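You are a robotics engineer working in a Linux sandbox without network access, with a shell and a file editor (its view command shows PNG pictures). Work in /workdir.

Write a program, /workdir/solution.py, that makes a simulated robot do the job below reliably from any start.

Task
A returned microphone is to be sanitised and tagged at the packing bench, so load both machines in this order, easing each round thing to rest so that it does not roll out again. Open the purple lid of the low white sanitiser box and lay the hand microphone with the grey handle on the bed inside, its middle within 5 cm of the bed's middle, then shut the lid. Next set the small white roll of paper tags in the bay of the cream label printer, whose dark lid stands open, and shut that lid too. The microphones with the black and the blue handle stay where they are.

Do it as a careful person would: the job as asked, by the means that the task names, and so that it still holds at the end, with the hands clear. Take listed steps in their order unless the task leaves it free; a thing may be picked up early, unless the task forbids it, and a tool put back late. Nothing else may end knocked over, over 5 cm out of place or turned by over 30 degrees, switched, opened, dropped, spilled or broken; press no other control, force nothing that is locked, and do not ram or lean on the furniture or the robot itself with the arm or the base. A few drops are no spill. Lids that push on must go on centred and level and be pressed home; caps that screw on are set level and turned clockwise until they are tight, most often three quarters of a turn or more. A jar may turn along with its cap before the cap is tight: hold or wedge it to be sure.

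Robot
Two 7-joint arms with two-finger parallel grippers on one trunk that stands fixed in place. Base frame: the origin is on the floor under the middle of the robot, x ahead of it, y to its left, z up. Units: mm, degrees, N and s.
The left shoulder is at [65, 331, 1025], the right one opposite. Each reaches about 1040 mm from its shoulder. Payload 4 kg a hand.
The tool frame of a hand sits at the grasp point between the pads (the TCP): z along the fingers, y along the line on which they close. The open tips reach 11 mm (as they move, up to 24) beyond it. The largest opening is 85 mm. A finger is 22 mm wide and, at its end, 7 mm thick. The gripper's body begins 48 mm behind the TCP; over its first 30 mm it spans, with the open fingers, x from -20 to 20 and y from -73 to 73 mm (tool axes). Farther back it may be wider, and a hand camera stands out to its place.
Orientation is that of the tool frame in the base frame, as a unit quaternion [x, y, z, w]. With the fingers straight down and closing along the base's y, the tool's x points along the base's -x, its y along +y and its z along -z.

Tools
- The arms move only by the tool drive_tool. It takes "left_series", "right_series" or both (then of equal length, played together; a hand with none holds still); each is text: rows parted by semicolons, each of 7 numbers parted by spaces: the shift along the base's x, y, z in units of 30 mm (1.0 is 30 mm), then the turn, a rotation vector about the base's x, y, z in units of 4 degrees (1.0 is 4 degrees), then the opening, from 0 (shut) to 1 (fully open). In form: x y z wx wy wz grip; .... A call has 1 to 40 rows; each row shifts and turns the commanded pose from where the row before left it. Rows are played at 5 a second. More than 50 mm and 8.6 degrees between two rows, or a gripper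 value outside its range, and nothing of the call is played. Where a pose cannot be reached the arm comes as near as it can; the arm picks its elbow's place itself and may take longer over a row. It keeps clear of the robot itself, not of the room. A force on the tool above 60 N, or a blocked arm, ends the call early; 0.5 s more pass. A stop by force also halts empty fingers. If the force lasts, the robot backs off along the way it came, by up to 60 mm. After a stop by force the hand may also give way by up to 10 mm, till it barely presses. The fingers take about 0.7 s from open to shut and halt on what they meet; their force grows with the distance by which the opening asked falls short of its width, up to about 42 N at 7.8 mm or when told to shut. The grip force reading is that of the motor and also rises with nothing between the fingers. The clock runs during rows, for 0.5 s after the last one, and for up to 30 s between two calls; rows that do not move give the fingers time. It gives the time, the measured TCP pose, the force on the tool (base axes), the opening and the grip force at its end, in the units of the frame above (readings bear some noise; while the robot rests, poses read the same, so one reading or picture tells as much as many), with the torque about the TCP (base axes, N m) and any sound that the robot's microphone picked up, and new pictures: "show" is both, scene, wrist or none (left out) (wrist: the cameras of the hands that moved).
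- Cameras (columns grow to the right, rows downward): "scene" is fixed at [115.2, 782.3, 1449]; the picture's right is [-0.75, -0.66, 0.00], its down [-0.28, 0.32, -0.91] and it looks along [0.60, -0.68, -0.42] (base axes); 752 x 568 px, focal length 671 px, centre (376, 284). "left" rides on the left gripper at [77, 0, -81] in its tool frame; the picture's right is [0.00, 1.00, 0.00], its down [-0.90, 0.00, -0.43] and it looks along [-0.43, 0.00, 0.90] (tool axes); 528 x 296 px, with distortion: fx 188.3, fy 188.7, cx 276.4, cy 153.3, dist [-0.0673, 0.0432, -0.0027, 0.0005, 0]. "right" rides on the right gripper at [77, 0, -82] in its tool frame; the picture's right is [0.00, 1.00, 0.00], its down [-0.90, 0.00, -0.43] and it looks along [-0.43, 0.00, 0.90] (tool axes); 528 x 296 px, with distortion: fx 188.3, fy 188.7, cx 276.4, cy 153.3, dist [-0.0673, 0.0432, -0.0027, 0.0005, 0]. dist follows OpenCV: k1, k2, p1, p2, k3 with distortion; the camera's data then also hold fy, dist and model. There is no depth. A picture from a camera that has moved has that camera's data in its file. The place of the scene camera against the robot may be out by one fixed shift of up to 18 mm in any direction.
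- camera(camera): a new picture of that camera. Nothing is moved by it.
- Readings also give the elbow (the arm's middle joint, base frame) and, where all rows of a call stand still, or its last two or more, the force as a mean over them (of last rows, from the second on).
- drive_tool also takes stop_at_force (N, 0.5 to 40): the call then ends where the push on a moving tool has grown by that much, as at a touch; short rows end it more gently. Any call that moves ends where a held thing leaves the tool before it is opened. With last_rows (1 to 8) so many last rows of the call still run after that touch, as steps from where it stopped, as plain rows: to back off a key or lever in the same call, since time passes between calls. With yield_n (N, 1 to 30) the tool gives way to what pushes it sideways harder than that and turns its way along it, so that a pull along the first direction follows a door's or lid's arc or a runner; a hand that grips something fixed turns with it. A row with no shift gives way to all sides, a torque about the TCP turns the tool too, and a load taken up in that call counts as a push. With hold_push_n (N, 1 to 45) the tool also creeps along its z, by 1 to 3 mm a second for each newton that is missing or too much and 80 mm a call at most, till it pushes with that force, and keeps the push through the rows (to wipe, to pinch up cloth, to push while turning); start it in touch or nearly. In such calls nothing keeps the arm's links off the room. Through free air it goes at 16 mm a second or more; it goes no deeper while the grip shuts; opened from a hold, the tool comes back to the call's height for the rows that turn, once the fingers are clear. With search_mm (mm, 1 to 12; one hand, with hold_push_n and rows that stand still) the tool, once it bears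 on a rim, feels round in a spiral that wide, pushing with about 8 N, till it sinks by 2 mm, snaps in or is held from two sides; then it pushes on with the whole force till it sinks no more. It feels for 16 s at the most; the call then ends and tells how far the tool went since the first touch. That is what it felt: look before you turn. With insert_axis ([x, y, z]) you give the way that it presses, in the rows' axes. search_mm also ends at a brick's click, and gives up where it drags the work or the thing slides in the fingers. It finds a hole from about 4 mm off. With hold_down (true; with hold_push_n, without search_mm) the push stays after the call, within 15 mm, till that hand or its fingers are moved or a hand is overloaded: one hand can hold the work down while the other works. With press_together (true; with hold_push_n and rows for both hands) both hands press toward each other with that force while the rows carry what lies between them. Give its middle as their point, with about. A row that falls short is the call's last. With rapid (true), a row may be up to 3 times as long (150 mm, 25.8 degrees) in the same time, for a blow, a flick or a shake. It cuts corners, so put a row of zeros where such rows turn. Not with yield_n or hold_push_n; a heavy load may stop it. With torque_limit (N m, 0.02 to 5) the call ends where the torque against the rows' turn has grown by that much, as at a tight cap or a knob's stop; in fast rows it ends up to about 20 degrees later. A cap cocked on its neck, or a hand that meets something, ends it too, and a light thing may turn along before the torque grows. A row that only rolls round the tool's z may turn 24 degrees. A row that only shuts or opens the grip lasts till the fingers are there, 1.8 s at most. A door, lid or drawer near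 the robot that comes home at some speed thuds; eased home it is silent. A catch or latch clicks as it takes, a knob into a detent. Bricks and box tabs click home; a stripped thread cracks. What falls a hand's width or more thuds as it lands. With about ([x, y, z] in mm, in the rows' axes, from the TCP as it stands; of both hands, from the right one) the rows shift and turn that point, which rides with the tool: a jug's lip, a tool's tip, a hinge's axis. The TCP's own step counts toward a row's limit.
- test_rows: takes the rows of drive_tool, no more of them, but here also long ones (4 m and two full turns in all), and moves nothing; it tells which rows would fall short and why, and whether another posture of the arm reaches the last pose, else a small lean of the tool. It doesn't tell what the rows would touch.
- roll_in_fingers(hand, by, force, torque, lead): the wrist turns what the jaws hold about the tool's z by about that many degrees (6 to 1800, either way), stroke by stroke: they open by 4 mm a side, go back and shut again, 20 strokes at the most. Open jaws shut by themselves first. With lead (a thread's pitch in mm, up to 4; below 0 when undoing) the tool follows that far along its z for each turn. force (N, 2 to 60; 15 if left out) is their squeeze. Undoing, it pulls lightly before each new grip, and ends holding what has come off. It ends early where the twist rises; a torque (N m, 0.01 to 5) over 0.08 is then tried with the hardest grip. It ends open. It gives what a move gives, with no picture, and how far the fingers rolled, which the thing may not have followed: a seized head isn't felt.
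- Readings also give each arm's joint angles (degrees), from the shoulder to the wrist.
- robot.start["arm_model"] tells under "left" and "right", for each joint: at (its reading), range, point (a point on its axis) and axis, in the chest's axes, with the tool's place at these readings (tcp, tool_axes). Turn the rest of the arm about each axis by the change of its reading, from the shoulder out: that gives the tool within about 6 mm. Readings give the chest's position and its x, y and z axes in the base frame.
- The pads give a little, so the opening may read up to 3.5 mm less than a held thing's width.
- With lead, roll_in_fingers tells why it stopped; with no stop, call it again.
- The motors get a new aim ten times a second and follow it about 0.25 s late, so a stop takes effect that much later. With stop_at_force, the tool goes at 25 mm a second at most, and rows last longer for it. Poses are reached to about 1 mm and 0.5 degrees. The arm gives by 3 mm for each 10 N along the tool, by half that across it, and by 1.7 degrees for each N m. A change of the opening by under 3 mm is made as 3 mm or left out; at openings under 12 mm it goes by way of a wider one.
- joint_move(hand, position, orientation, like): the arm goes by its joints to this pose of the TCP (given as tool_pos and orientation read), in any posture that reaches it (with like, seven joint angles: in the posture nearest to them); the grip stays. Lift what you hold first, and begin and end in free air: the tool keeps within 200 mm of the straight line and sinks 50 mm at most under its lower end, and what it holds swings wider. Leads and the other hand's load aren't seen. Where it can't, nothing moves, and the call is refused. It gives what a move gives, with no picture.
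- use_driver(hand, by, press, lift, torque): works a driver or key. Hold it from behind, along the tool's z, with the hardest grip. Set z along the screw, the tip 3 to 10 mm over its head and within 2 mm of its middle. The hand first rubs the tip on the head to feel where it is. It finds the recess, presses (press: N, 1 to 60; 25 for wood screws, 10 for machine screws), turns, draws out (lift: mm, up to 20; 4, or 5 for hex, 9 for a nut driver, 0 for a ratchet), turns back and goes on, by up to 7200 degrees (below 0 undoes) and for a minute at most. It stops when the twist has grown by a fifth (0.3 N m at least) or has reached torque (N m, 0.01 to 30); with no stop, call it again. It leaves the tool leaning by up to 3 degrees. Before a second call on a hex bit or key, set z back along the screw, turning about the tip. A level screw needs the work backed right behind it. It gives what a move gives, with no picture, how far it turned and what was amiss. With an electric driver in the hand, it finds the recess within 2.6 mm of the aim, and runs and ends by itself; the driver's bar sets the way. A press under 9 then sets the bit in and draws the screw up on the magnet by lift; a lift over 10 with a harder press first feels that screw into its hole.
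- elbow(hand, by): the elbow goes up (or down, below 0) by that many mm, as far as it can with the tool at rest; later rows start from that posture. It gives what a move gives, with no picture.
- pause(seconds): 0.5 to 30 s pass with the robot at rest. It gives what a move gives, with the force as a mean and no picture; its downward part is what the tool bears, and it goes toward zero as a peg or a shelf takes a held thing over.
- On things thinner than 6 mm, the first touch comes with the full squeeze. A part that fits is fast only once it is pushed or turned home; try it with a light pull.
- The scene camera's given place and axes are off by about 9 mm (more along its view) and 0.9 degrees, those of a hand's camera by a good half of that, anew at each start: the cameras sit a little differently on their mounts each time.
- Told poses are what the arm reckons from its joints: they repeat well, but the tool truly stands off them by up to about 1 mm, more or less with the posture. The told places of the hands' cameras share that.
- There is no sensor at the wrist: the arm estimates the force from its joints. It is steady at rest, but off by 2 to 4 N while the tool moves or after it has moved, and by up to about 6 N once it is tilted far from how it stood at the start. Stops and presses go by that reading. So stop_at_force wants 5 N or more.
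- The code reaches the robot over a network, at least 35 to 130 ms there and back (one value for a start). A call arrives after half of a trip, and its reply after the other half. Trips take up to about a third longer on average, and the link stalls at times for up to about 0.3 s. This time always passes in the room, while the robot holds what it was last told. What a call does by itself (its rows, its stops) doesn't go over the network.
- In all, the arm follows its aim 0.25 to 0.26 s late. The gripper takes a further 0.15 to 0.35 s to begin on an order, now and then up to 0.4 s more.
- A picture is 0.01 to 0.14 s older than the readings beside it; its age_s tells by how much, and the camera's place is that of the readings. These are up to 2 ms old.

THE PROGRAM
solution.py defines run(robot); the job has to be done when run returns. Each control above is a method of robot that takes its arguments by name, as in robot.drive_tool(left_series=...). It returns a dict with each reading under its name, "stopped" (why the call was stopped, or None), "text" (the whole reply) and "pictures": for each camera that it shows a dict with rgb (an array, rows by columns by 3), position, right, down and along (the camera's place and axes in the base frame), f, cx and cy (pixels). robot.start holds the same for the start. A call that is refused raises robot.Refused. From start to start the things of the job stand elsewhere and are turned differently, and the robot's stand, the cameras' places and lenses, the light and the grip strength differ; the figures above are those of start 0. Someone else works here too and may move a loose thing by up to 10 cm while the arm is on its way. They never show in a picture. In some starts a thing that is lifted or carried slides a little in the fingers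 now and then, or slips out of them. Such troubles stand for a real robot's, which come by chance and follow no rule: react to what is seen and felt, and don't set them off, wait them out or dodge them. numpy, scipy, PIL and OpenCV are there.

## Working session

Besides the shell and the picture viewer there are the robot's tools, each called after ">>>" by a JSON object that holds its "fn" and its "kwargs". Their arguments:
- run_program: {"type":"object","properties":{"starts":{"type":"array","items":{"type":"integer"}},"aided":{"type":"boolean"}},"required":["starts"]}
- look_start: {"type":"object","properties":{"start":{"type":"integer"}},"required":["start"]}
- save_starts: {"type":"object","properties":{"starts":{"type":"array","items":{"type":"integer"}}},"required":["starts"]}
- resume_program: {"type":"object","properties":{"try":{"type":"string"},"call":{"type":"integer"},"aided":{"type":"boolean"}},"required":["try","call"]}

Start 0 reads:
t: 0.0
left_tool_pos: [304.0, 221.5, 1233.3]
left_orientation: [0.001, 1.0, 0.0, 0.0]
left_contact_force: [0.0, 0.0, 0.0]
left_torque: [0.0, 0.0, 0.0]
left_width: 85.1
left_gripper_force: 0.0
left_joint angles: [77.9, -8.2, 44.1, 77.2, 5.9, 108.6, 148.0]
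left_elbow: [55.0, 386.0, 1441.8]
right_tool_pos: [362.6, -99.2, 1177.6]
right_orientation: [0.0, 1.0, 0.0, 0.001]
right_contact_force: [0.0, 0.0, 0.0]
right_torque: [0.0, 0.0, 0.0]
right_width: 85.1
right_gripper_force: 0.1
right_joint angles: [35.9, 9.6, -1.6, 71.8, 0.3, 98.6, 142.6]
right_elbow: [119.9, -292.9, 1439.9]
chest position: [-0.1, -0.1, 1024.7]
chest axes: [[1.0, 0.0, 0.0], [0.0, 1.0, 0.0], [0.0, 0.0, 1.0]]
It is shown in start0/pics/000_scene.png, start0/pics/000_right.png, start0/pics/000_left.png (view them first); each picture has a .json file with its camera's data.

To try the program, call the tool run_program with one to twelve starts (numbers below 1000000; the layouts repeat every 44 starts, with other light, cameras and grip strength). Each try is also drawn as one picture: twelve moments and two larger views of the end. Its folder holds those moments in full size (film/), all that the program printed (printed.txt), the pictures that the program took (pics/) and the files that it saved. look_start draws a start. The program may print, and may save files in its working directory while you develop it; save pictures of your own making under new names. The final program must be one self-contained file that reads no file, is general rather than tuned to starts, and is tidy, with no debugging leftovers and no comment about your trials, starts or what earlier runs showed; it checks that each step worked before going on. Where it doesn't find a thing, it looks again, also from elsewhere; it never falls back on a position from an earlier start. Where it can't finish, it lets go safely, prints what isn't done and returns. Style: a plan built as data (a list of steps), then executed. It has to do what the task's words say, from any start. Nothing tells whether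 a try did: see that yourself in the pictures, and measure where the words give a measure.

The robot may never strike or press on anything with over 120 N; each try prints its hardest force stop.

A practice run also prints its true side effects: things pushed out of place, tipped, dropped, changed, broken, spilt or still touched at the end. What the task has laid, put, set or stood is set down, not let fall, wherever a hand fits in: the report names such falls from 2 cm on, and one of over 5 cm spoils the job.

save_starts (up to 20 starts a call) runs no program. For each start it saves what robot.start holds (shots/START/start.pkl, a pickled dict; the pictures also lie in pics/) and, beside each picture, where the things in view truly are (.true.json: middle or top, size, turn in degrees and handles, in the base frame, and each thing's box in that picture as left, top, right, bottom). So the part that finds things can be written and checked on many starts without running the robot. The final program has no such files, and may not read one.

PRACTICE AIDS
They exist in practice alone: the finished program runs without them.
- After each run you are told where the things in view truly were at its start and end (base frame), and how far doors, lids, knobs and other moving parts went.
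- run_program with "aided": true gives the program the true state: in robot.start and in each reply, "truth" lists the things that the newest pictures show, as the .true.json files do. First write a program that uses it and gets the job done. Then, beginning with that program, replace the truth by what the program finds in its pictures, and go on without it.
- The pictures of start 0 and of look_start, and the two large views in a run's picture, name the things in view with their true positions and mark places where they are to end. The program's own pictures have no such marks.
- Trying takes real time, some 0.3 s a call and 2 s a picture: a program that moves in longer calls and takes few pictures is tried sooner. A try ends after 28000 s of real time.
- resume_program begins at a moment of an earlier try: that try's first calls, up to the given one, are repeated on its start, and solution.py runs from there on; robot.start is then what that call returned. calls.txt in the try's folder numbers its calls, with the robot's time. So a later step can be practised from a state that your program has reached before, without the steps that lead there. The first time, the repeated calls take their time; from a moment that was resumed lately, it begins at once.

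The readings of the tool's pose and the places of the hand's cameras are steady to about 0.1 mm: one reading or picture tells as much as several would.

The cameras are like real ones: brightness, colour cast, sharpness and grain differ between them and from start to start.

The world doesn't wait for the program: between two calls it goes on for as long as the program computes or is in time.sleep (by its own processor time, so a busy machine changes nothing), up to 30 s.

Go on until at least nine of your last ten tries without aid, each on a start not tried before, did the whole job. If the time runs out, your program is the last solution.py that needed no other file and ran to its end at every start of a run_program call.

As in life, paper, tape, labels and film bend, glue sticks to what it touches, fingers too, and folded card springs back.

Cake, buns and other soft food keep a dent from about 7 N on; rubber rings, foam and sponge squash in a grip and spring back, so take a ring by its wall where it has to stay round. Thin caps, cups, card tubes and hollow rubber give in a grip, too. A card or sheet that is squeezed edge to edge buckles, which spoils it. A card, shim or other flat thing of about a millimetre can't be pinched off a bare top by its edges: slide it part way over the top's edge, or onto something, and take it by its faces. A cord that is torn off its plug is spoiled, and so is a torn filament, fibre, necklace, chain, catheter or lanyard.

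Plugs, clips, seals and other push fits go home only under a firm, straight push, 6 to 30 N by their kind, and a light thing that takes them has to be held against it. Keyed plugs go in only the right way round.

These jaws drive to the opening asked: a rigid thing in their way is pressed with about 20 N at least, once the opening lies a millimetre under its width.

```bash
cd /workdir; ls -laR . | head -50; cat start0/pics/*.json; nproc; free -g; python3 -c "import cv2, scipy, numpy; print(cv2.__version__, scipy.__version__, numpy.__version__)"; pip list 2>/dev/null
```

```text
.:
total 16
drwxr-xr-x  4 agent agent 4096 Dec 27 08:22 .
drwxr-xr-x 22 root  root  4096 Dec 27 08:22 ..
drwxr-xr-x  2 agent agent 4096 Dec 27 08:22 pics
drwxr-xr-x  3 agent agent 4096 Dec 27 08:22 start0

./pics:
total 8
drwxr-xr-x 2 agent agent 4096 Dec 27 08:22 .
drwxr-xr-x 4 agent agent 4096 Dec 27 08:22 ..

./start0:
total 12
drwxr-xr-x 3 agent agent 4096 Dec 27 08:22 .
drwxr-xr-x 4 agent agent 4096 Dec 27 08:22 ..
drwxr-xr-x 2 agent agent 4096 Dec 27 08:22 pics

./start0/pics:
total 1008
drwxr-xr-x 2 agent agent   4096 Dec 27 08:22 .
drwxr-xr-x 3 agent agent   4096 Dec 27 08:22 ..
-rw-r--r-- 1 agent agent    274 Jan  1  1970 000_left.json
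-rw-r--r-- 1 agent agent 230019 Jan  1  1970 000_left.png
-rw-r--r-- 1 agent agent    273 Jan  1  1970 000_right.json
-rw-r--r-- 1 agent agent 198241 Jan  1  1970 000_right.png
-rw-r--r-- 1 agent agent    195 Jan  1  1970 000_scene.json
-rw-r--r-- 1 agent agent 575458 Jan  1  1970 000_scene.png
{"position": [227.4, 220.3, 1316.0], "right": [0.0011, 1.0, -0.0007], "down": [0.9022, -0.0007, 0.4313], "along": [0.4313, -0.0011, -0.9022], "f": 188.3, "cx": 276.4, "cy": 153.3, "fy": 188.7, "dist": [-0.0673, 0.0432, -0.0027, 0.0005, 0], "model": "radial", "age_s": 0.034}{"position": [285.2, -98.3, 1258.7], "right": [-0.0019, 1.0, -0.0002], "down": [0.9018, 0.0018, 0.4321], "along": [0.4322, 0.0006, -0.9018], "f": 188.3, "cx": 276.4, "cy": 153.3, "fy": 188.7, "dist": [-0.0673, 0.0432, -0.0027, 0.0005, 0], "model": "radial", "age_s": 0.048}{"position": [115.2, 782.3, 1449.0], "right": [-0.7482, -0.6635, 0.0], "down": [-0.281, 0.3169, -0.9059], "along": [0.6011, -0.6777, -0.4236], "f": 670.6, "cx": 376.0, "cy": 284.0, "age_s": 0.02}2
               total        used        free      shared  buff/cache   available
Mem:               3           0           3           0           0           3
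Swap:              0           0           0
4.12.0 1.16.1 2.3.5
```

View /workdir/start0/pics/000_scene.png

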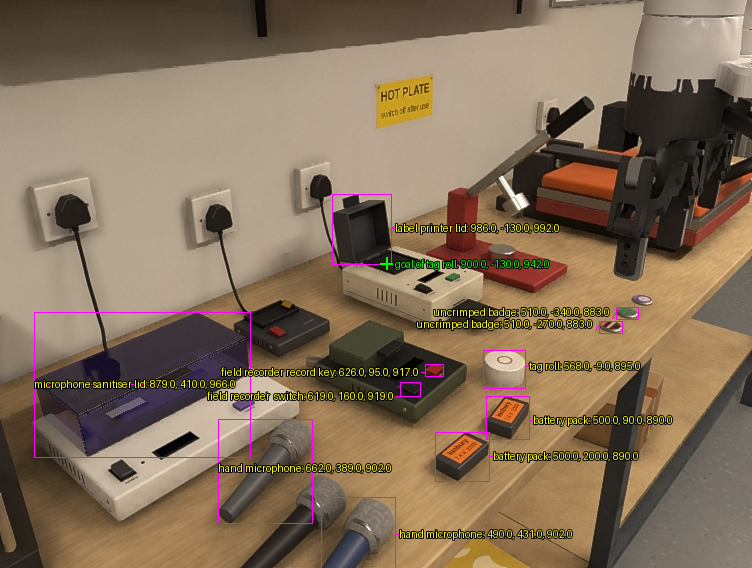

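View /workdir/start0/pics/000_right.png

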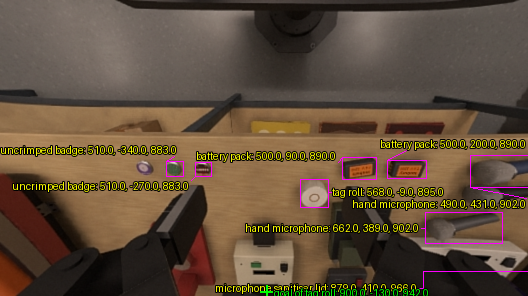

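View /workdir/start0/pics/000_left.png

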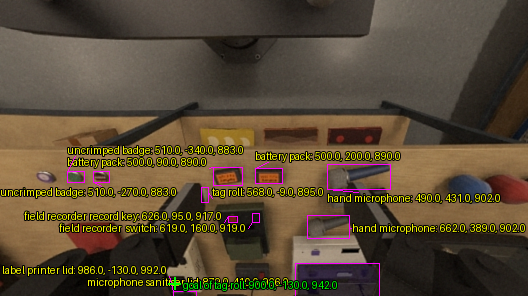

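>>> {"fn": "save_starts", "kwargs": {"starts": [0,1,2,3,4,5,6,7,8,9,10,11,12,13,14,15,16,17,18,19]}}

```text
shots/0: start.pkl, pics/000_scene.true.json, pics/000_right.true.json, pics/000_left.true.json
shots/1: start.pkl, pics/000_scene.true.json, pics/000_right.true.json, pics/000_left.true.json
shots/2: start.pkl, pics/000_scene.true.json, pics/000_right.true.json, pics/000_left.true.json
shots/3: start.pkl, pics/000_scene.true.json, pics/000_right.true.json, pics/000_left.true.json
shots/4: start.pkl, pics/000_scene.true.json, pics/000_right.true.json, pics/000_left.true.json
shots/5: start.pkl, pics/000_scene.true.json, pics/000_right.true.json, pics/000_left.true.json
shots/6: start.pkl, pics/000_scene.true.json, pics/000_right.true.json, pics/000_left.true.json
shots/7: start.pkl, pics/000_scene.true.json, pics/000_right.true.json, pics/000_left.true.json
shots/8: start.pkl, pics/000_scene.true.json, pics/000_right.true.json, pics/000_left.true.json
shots/9: start.pkl, pics/000_scene.true.json, pics/000_right.true.json, pics/000_left.true.json
shots/10: start.pkl, pics/000_scene.true.json, pics/000_right.true.json, pics/000_left.true.json
shots/11: start.pkl, pics/000_scene.true.json, pics/000_right.true.json, pics/000_left.true.json
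shots/12: start.pkl, pics/000_scene.true.json, pics/000_right.true.json, pics/000_left.true.json
shots/13: start.pkl, pics/000_scene.true.json, pics/000_right.true.json, pics/000_left.true.json
shots/14: start.pkl, pics/000_scene.true.json, pics/000_right.true.json, pics/000_left.true.json
shots/15: start.pkl, pics/000_scene.true.json, pics/000_right.true.json, pics/000_left.true.json
shots/16: start.pkl, pics/000_scene.true.json, pics/000_right.true.json, pics/000_left.true.json
shots/17: start.pkl, pics/000_scene.true.json, pics/000_right.true.json, pics/000_left.true.json
shots/18: start.pkl, pics/000_scene.true.json, pics/000_right.true.json, pics/000_left.true.json
shots/19: start.pkl, pics/000_scene.true.json, pics/000_right.true.json, pics/000_left.true.json
```

```bash
cd /workdir; ls -R shots/0; cat shots/0/pics/000_scene.true.json; echo; cat shots/0/pics/000_left.true.json; python3 -c "
import pickle
d=pickle.load(open('shots/0/start.pkl','rb'))
for k,v in d.items():
    if k=='pictures':
        for c,p in v.items(): print(c,{a:(b if a!='rgb' else b.shape) for a,b in p.items()})
    else: print(k,repr(v))
"
```

```text
shots/0:
pics
start.pkl

shots/0/pics:
000_left.json
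000_left.png
000_left.true.json
000_right.json
000_right.png
000_right.true.json
000_scene.json
000_scene.png
000_scene.true.json
{"time_s": 0.0, "things": [{"name": "microphone sanitiser lid", "centre": [879.0, 410.0, 966.0], "handles": [[808.0, 410.0, 981.0]], "moves": "turns", "axis": [0.0, 1.0, 0.0], "pivot": [940.0, 410.0, 924.0], "now": -0.0, "shut_open": [0.0, 100.0], "box": [34, 312, 250, 457]}, {"name": "hand microphone", "centre": [662.0, 389.0, 902.0], "size": [160.0, 44.0, 46.0], "yaw": -76.0, "tilt": 1, "foot_top_z": [878.0, 926.0], "box": [218, 419, 312, 523]}, {"name": "tag roll", "centre": [568.0, -9.0, 895.0], "size": [62.0, 62.0, 30.0], "yaw": 15.0, "tilt": 0, "foot_top_z": [880.0, 910.0], "box": [483, 350, 525, 388]}, {"name": "label printer roll bay", "top": [900.0, -130.0, 942.0], "size": [72.0, 72.0], "yaw": -90.0}, {"name": "label printer lid", "centre": [986.0, -130.0, 992.0], "handles": [[1007.0, -130.0, 1048.0]], "moves": "turns", "axis": [0.0, 1.0, 0.0], "pivot": [950.0, -130.0, 944.0], "now": 100.0, "shut_open": [0.0, 100.0], "box": [332, 194, 391, 264]}, {"name": "battery pack", "centre": [500.0, 90.0, 890.0], "size": [70.0, 38.0, 21.0], "yaw": -80.0, "tilt": 0, "foot_top_z": [880.0, 901.0], "box": [486, 396, 529, 439]}, {"name": "uncrimped badge", "centre": [510.0, -270.0, 883.0], "size": [38.0, 38.0, 6.0], "yaw": -90.0, "tilt": 0, "foot_top_z": [880.0, 885.0], "box": [599, 321, 622, 333]}, {"name": "battery pack", "centre": [500.0, 200.0, 890.0], "size": [70.0, 38.0, 21.0], "yaw": -90.0, "tilt": 0, "foot_top_z": [880.0, 901.0], "box": [435, 432, 489, 481]}, {"name": "uncrimped badge", "centre": [510.0, -340.0, 883.0], "size": [38.0, 38.0, 6.0], "yaw": -90.0, "tilt": 0, "foot_top_z": [880.0, 885.0], "box": [616, 307, 638, 319]}, {"name": "field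 recorder record key", "centre": [626.0, 95.0, 917.0], "handles": [[626.0, 95.0, 921.0]], "moves": "slides", "axis": [0.0, 0.0, -1.0], "now": -0.0, "shut_open": [0.0, 3.0], "box": [425, 364, 443, 376]}, {"name": "hand microphone", "centre": [490.0, 431.0, 902.0], "size": [160.0, 44.0, 46.0], "yaw": -80.0, "tilt": 1, "foot_top_z": [878.0, 926.0], "box": [321, 497, 395, 568]}, {"name": "field recorder  switch", "centre": [619.0, 160.0, 919.0], "handles": [[627.0, 161.0, 924.0]], "moves": "turns", "axis": [-0.07, 1.0, 0.0], "pivot": [619.0, 160.0, 919.0], "now": -7.0, "shut_open": [-7.0, 7.0], "box": [400, 382, 420, 396]}]}
{"time_s": 0.0, "things": [{"name": "microphone sanitiser lid", "centre": [879.0, 410.0, 966.0], "handles": [[808.0, 410.0, 981.0]], "moves": "turns", "axis": [0.0, 1.0, 0.0], "pivot": [940.0, 410.0, 924.0], "now": -0.0, "shut_open": [0.0, 100.0], "box": [295, 263, 379, 305]}, {"name": "hand microphone", "centre": [662.0, 389.0, 902.0], "size": [160.0, 44.0, 46.0], "yaw": -76.0, "tilt": 1, "foot_top_z": [878.0, 926.0], "box": [307, 215, 349, 238]}, {"name": "tag roll", "centre": [568.0, -9.0, 895.0], "size": [62.0, 62.0, 30.0], "yaw": 15.0, "tilt": 0, "foot_top_z": [880.0, 910.0], "box": [201, 187, 208, 202]}, {"name": "label printer roll bay", "top": [900.0, -130.0, 942.0], "size": [72.0, 72.0], "yaw": -90.0}, {"name": "label printer lid", "centre": [986.0, -130.0, 992.0], "handles": [[1007.0, -130.0, 1048.0]], "moves": "turns", "axis": [0.0, 1.0, 0.0], "pivot": [950.0, -130.0, 944.0], "now": 100.0, "shut_open": [0.0, 100.0], "box": [173, 291, 196, 324]}, {"name": "battery pack", "centre": [500.0, 90.0, 890.0], "size": [70.0, 38.0, 21.0], "yaw": -80.0, "tilt": 0, "foot_top_z": [880.0, 901.0], "box": [213, 167, 242, 185]}, {"name": "uncrimped badge", "centre":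 [510.0, -270.0, 883.0], "size": [38.0, 38.0, 6.0], "yaw": -90.0, "tilt": 0, "foot_top_z": [880.0, 885.0], "box": [93, 171, 109, 182]}, {"name": "battery pack", "centre": [500.0, 200.0, 890.0], "size": [70.0, 38.0, 21.0], "yaw": -90.0, "tilt": 0, "foot_top_z": [880.0, 901.0], "box": [255, 168, 282, 183]}, {"name": "uncrimped badge", "centre": [510.0, -340.0, 883.0], "size": [38.0, 38.0, 6.0], "yaw": -90.0, "tilt": 0, "foot_top_z": [880.0, 885.0], "box": [67, 171, 84, 182]}, {"name": "field recorder record key", "centre": [626.0, 95.0, 917.0], "handles": [[626.0, 95.0, 921.0]], "moves": "slides", "axis": [0.0, 0.0, -1.0], "now": -0.0, "shut_open": [0.0, 3.0], "box": [228, 216, 237, 222]}, {"name": "hand microphone", "centre": [490.0, 431.0, 902.0], "size": [160.0, 44.0, 46.0], "yaw": -80.0, "tilt": 1, "foot_top_z": [878.0, 926.0], "box": [327, 164, 390, 189]}, {"name": "field recorder  switch", "centre": [619.0, 160.0, 919.0], "handles": [[627.0, 161.0, 924.0]], "moves": "turns", "axis": [-0.07, 1.0, 0.0], "pivot": [619.0, 160.0, 919.0], "now": -7.0, "shut_open": [-7.0, 7.0], "box": [252, 213, 259, 222]}]}stopped None
text 't: 0.0\nleft_tool_pos: [304.0, 221.5, 1233.3]\nleft_orientation: [0.001, 1.0, 0.0, 0.0]\nleft_contact_force: [0.0, 0.0, 0.0]\nleft_torque: [0.0, 0.0, 0.0]\nleft_width: 85.1\nleft_gripper_force: 0.0\nleft_joint angles: [77.9, -8.2, 44.1, 77.2, 5.9, 108.6, 148.0]\nleft_elbow: [55.0, 386.0, 1441.8]\nright_tool_pos: [362.6, -99.2, 1177.6]\nright_orientation: [0.0, 1.0, 0.0, 0.001]\nright_contact_force: [0.0, 0.0, 0.0]\nright_torque: [0.0, 0.0, 0.0]\nright_width: 85.1\nright_gripper_force: 0.1\nright_joint angles: [35.9, 9.6, -1.6, 71.8, 0.3, 98.6, 142.6]\nright_elbow: [119.9, -292.9, 1439.9]\nchest position: [-0.1, -0.1, 1024.7]\nchest axes: [[1.0, 0.0, 0.0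], [0.0, 1.0, 0.0], [0.0, 0.0, 1.0]]'
t 0.0
left_tool_pos [304.0, 221.5, 1233.3]
left_orientation [0.001, 1.0, 0.0, 0.0]
left_contact_force [0.0, 0.0, 0.0]
left_torque [0.0, 0.0, 0.0]
left_width 85.1
left_gripper_force 0.0
left_joint angles [77.9, -8.2, 44.1, 77.2, 5.9, 108.6, 148.0]
left_elbow [55.0, 386.0, 1441.8]
right_tool_pos [362.6, -99.2, 1177.6]
right_orientation [0.0, 1.0, 0.0, 0.001]
right_contact_force [0.0, 0.0, 0.0]
right_torque [0.0, 0.0, 0.0]
right_width 85.1
right_gripper_force 0.1
right_joint angles [35.9, 9.6, -1.6, 71.8, 0.3, 98.6, 142.6]
right_elbow [119.9, -292.9, 1439.9]
chest position [-0.1, -0.1, 1024.7]
chest axes [[1.0, 0.0, 0.0], [0.0, 1.0, 0.0], [0.0, 0.0, 1.0]]
scene {'position': array([ 115.2,  782.3, 1449. ]), 'right': array([-0.7482, -0.6635,  0.    ]), 'down': array([-0.281 ,  0.3169, -0.9059]), 'along': array([ 0.6011, -0.6777, -0.4236]), 'f': 670.6, 'cx': 376.0, 'cy': 284.0, 'age_s': 0.02, 'rgb': (568, 752, 3)}
right {'position': array([ 285.2,  -98.3, 1258.7]), 'right': array([-1.9e-03,  1.0e+00, -2.0e-04]), 'down': array([0.9018, 0.0018, 0.4321]), 'along': array([ 4.322e-01,  6.000e-04, -9.018e-01]), 'f': 188.3, 'cx': 276.4, 'cy': 153.3, 'fy': 188.7, 'dist': array([-0.0673,  0.0432, -0.0027,  0.0005,  0.    ]), 'model': 'radial', 'age_s': 0.048, 'rgb': (296, 528, 3)}
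left {'position': array([ 227.4,  220.3, 1316. ]), 'right': array([ 1.1e-03,  1.0e+00, -7.0e-04]), 'down': array([ 9.022e-01, -7.000e-04,  4.313e-01]), 'along': array([ 0.4313, -0.0011, -0.9022]), 'f': 188.3, 'cx': 276.4, 'cy': 153.3, 'fy': 188.7, 'dist': array([-0.0673,  0.0432, -0.0027,  0.0005,  0.    ]), 'model': 'radial', 'age_s': 0.034, 'rgb': (296, 528, 3)}
arm_model {'left': {'at': [77.86, -8.15, 44.11, 77.17, 5.95, 108.58, 147.99], 'range': [[-175.0, 175.0], [-126.0, 126.0], [-175.0, 175.0], [2.0, 145.0], [-175.0, 175.0], [-117.0, 117.0], [-175.0, 175.0]], 'point': [[60.0, 330.0, -128.4], [65.3, 331.1, 0.0], [65.2, 361.6, 208.3], [55.4, 385.6, 417.1], [219.1, 275.3, 484.3], [304.1, 221.7, 518.1], [304.0, 221.5, 350.6]], 'axis': [[0.0, 0.0, -1.0], [0.9776, 0.2104, 0.0], [-0.0298, 0.1387, 0.9899], [0.557, 0.8247, -0.0987], [0.8027, -0.5039, 0.319], [0.5319, 0.8468, -0.0006], [0.0001, -0.0007, -1.0]], 'slides': [False, False, False, False, False, False, False], 'tcp': [304.0, 221.4, 208.6], 'tool_axes': [[-1.0, 0.0022, -0.0001], [0.0022, 1.0, -0.0007], [0.0001, -0.0007, -1.0]]}, 'right': {'at': [35.94, 9.55, -1.55, 71.78, 0.31, 98.61, 142.62], 'range': [[-175.0, 175.0], [-126.0, 126.0], [-175.0, 175.0], [2.0, 145.0], [-175.0, 175.0], [-117.0, 117.0], [-175.0, 175.0]], 'point': [[60.0, -330.0, -128.4], [63.2, -334.4, 0.0], [95.2, -319.0, 207.5], [119.6, -293.5, 415.0], [279.3, -163.1, 446.4], [362.3, -99.4, 462.3], [362.4, -99.2, 294.9]], 'axis': [[0.0, 0.0, 1.0], [-0.587, 0.8096, 0.0], [-0.1344, -0.0974, -0.9861], [-0.6084, 0.7936, 0.0045], [-0.785, -0.6009, -0.1507], [-0.6078, 0.7941, -0.0009], [-0.0013, 0.0002, 1.0]], 'slides': [False, False, False, False, False, False, False], 'tcp': [362.6, -99.3, 152.8], 'tool_axes': [[-1.0, -0.0008, -0.0013], [-0.0008, 1.0, -0.0002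], [0.0013, -0.0002, -1.0]]}}
```

>>> {"fn": "save_starts", "kwargs": {"starts": [20,21,22,23,24,25,26,27,28,29,30,31,32,33,34,35,36,37,38,39]}}

```text
shots/20: start.pkl, pics/000_scene.true.json, pics/000_right.true.json, pics/000_left.true.json
shots/21: start.pkl, pics/000_scene.true.json, pics/000_right.true.json, pics/000_left.true.json
shots/22: start.pkl, pics/000_scene.true.json, pics/000_right.true.json, pics/000_left.true.json
shots/23: start.pkl, pics/000_scene.true.json, pics/000_right.true.json, pics/000_left.true.json
shots/24: start.pkl, pics/000_scene.true.json, pics/000_right.true.json, pics/000_left.true.json
shots/25: start.pkl, pics/000_scene.true.json, pics/000_right.true.json, pics/000_left.true.json
shots/26: start.pkl, pics/000_scene.true.json, pics/000_right.true.json, pics/000_left.true.json
shots/27: start.pkl, pics/000_scene.true.json, pics/000_right.true.json, pics/000_left.true.json
shots/28: start.pkl, pics/000_scene.true.json, pics/000_right.true.json, pics/000_left.true.json
shots/29: start.pkl, pics/000_scene.true.json, pics/000_right.true.json, pics/000_left.true.json
shots/30: start.pkl, pics/000_scene.true.json, pics/000_right.true.json, pics/000_left.true.json
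shots/31: start.pkl, pics/000_scene.true.json, pics/000_right.true.json, pics/000_left.true.json
shots/32: start.pkl, pics/000_scene.true.json, pics/000_right.true.json, pics/000_left.true.json
shots/33: start.pkl, pics/000_scene.true.json, pics/000_right.true.json, pics/000_left.true.json
shots/34: start.pkl, pics/000_scene.true.json, pics/000_right.true.json, pics/000_left.true.json
shots/35: start.pkl, pics/000_scene.true.json, pics/000_right.true.json, pics/000_left.true.json
shots/36: start.pkl, pics/000_scene.true.json, pics/000_right.true.json, pics/000_left.true.json
shots/37: start.pkl, pics/000_scene.true.json, pics/000_right.true.json, pics/000_left.true.json
shots/38: start.pkl, pics/000_scene.true.json, pics/000_right.true.json, pics/000_left.true.json
shots/39: start.pkl, pics/000_scene.true.json, pics/000_right.true.json, pics/000_left.true.json
```

```bash
cd /workdir; mkdir -p dev; cat > dev/mont.py <<'E'
import sys,pickle,numpy as np,cv2
def mont(ims,cols,path):
    h=max(i.shape[0] for i in ims);w=max(i.shape[1] for i in ims)
    rows=(len(ims)+cols-1)//cols
    M=np.zeros((rows*h,cols*w,3),np.uint8)
    for k,i in enumerate(ims):
        M[k//cols*h:k//cols*h+i.shape[0],k%cols*w:k%cols*w+i.shape[1]]=i
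    cv2.imwrite(path,M[...,::-1])
if __name__=='__main__':
    cam=sys.argv[1]; ims=[]
    for s in sys.argv[3:]:
        d=pickle.load(open(f'shots/{s}/start.pkl','rb'))
        im=d['pictures'][cam]['rgb'].copy()
        cv2.putText(im,s,(5,25),0,1,(255,255,0),2); ims.append(im)
    mont(ims,int(sys.argv[2]),'dev/m.png')
E
python3 dev/mont.py scene 3 0 1 2 3 4 5; cp dev/m.png dev/m1.png;  python3 dev/mont.py scene 3 6 7 8 9 10 11; cp dev/m.png dev/m2.png
```

```text
(no output)
```

View /workdir/dev/m1.png

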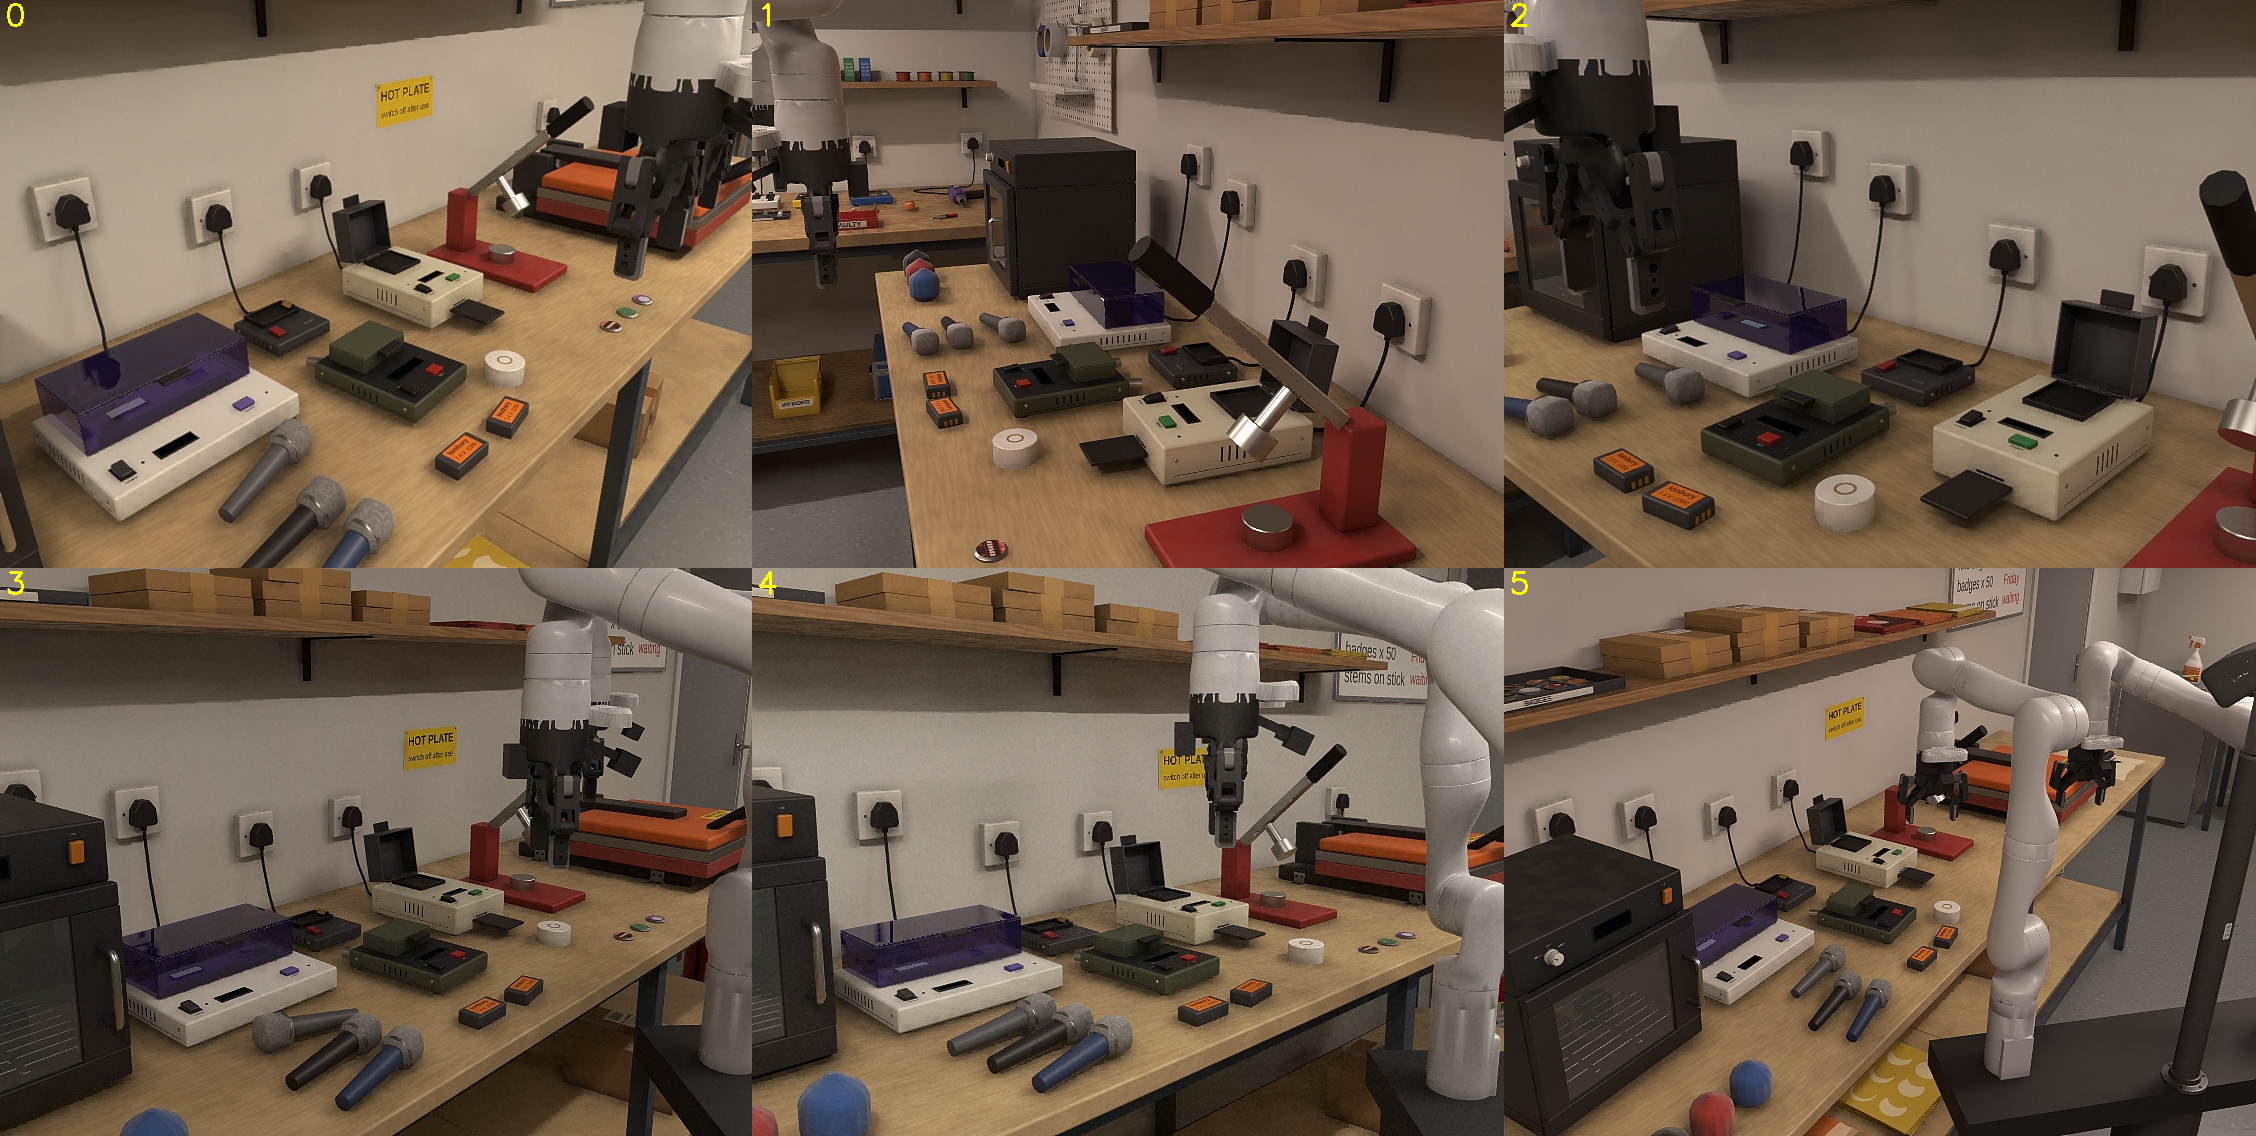

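View /workdir/dev/m2.png

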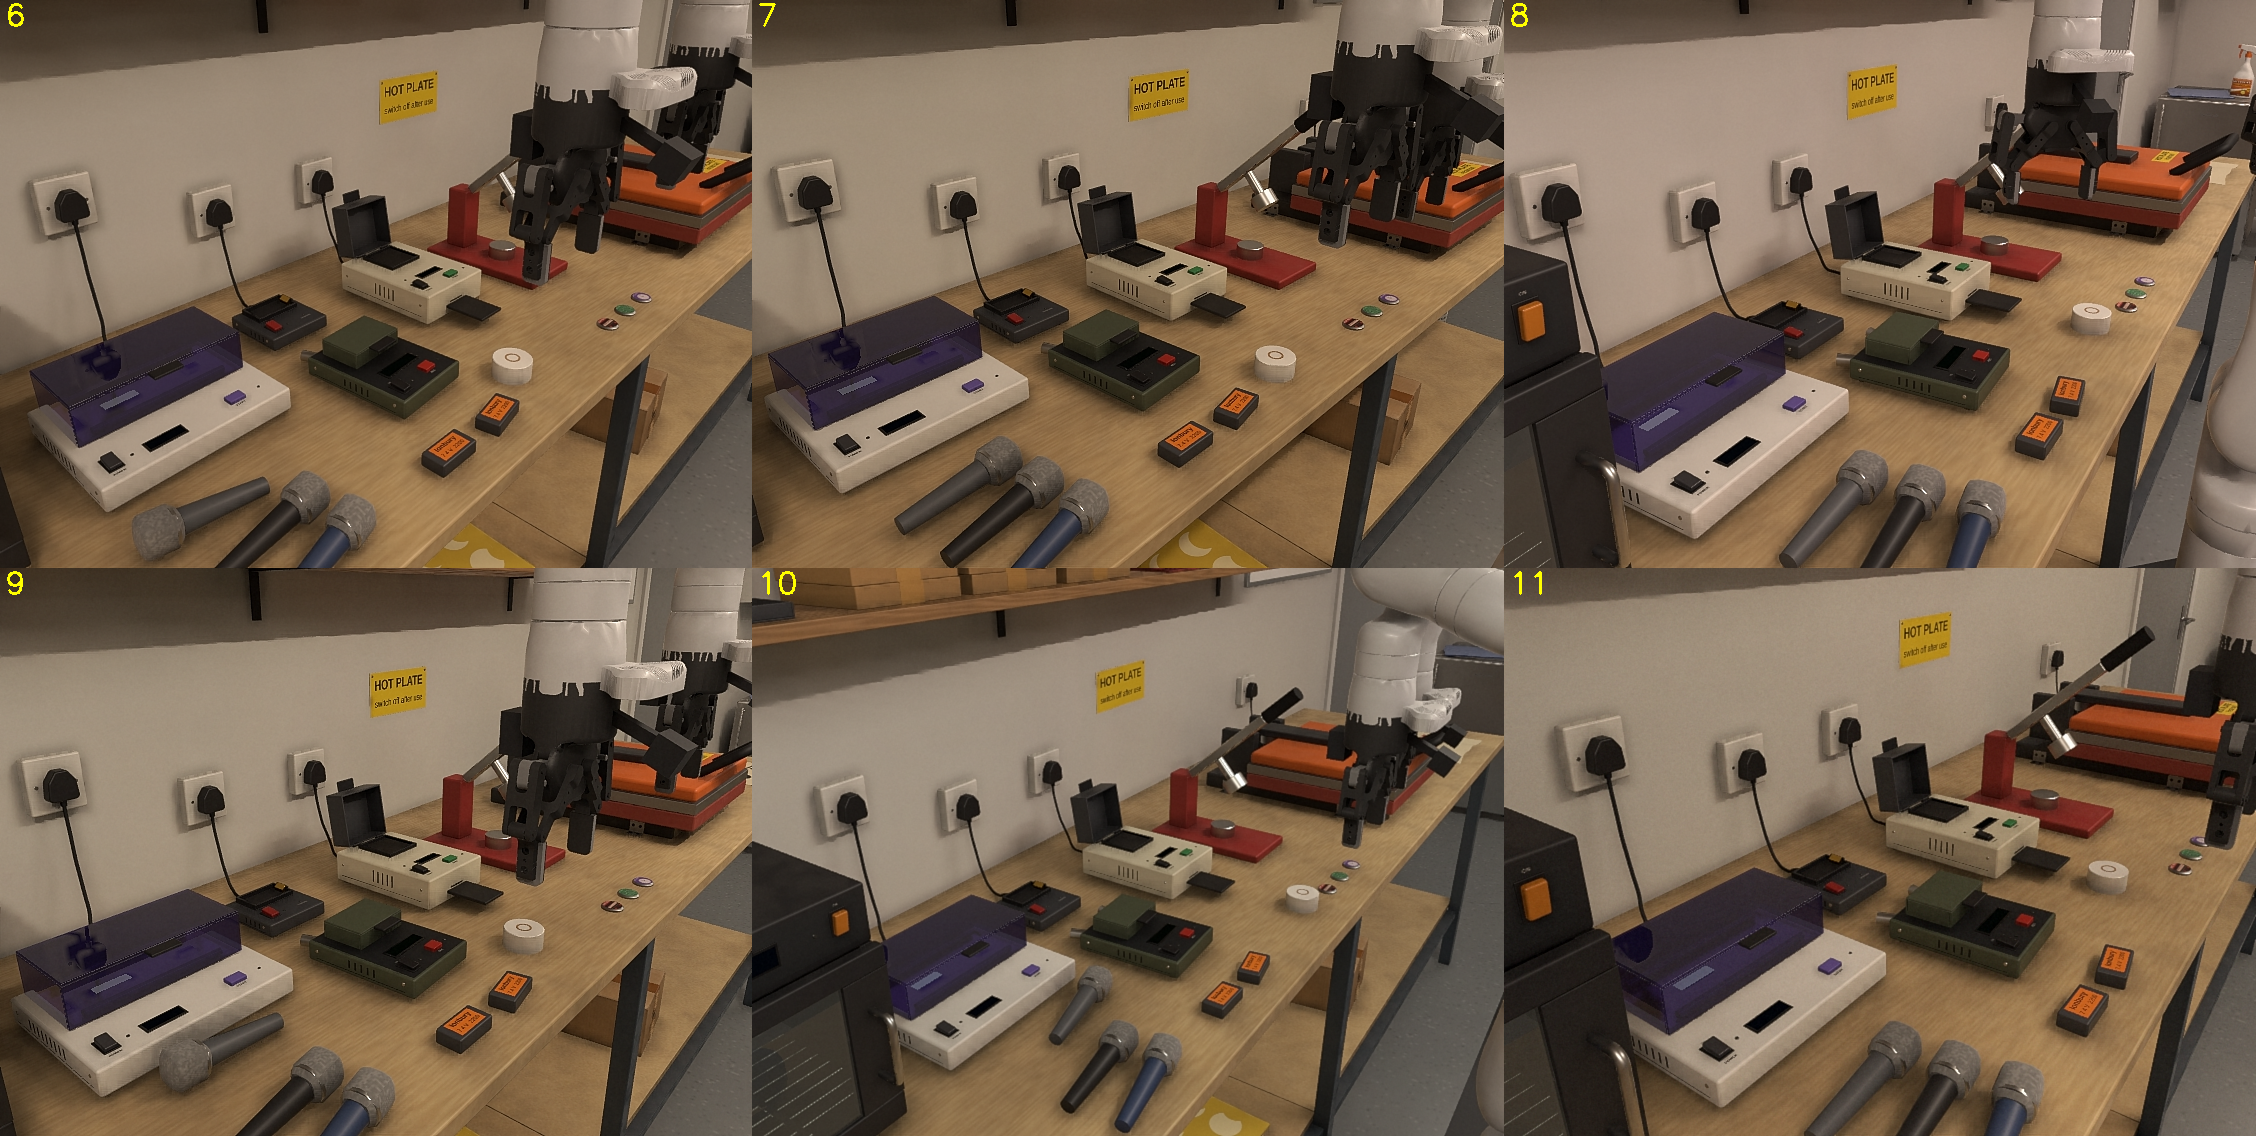

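>>> {"fn": "save_starts", "kwargs": {"starts": [40,41,42,43,44,45,46,47,88,89]}}

```text
shots/40: start.pkl, pics/000_scene.true.json, pics/000_right.true.json, pics/000_left.true.json
shots/41: start.pkl, pics/000_scene.true.json, pics/000_right.true.json, pics/000_left.true.json
shots/42: start.pkl, pics/000_scene.true.json, pics/000_right.true.json, pics/000_left.true.json
shots/43: start.pkl, pics/000_scene.true.json, pics/000_right.true.json, pics/000_left.true.json
shots/44: start.pkl, pics/000_scene.true.json, pics/000_right.true.json, pics/000_left.true.json
shots/45: start.pkl, pics/000_scene.true.json, pics/000_right.true.json, pics/000_left.true.json
shots/46: start.pkl, pics/000_scene.true.json, pics/000_right.true.json, pics/000_left.true.json
shots/47: start.pkl, pics/000_scene.true.json, pics/000_right.true.json, pics/000_left.true.json
shots/88: start.pkl, pics/000_scene.true.json, pics/000_right.true.json, pics/000_left.true.json
shots/89: start.pkl, pics/000_scene.true.json, pics/000_right.true.json, pics/000_left.true.json
```

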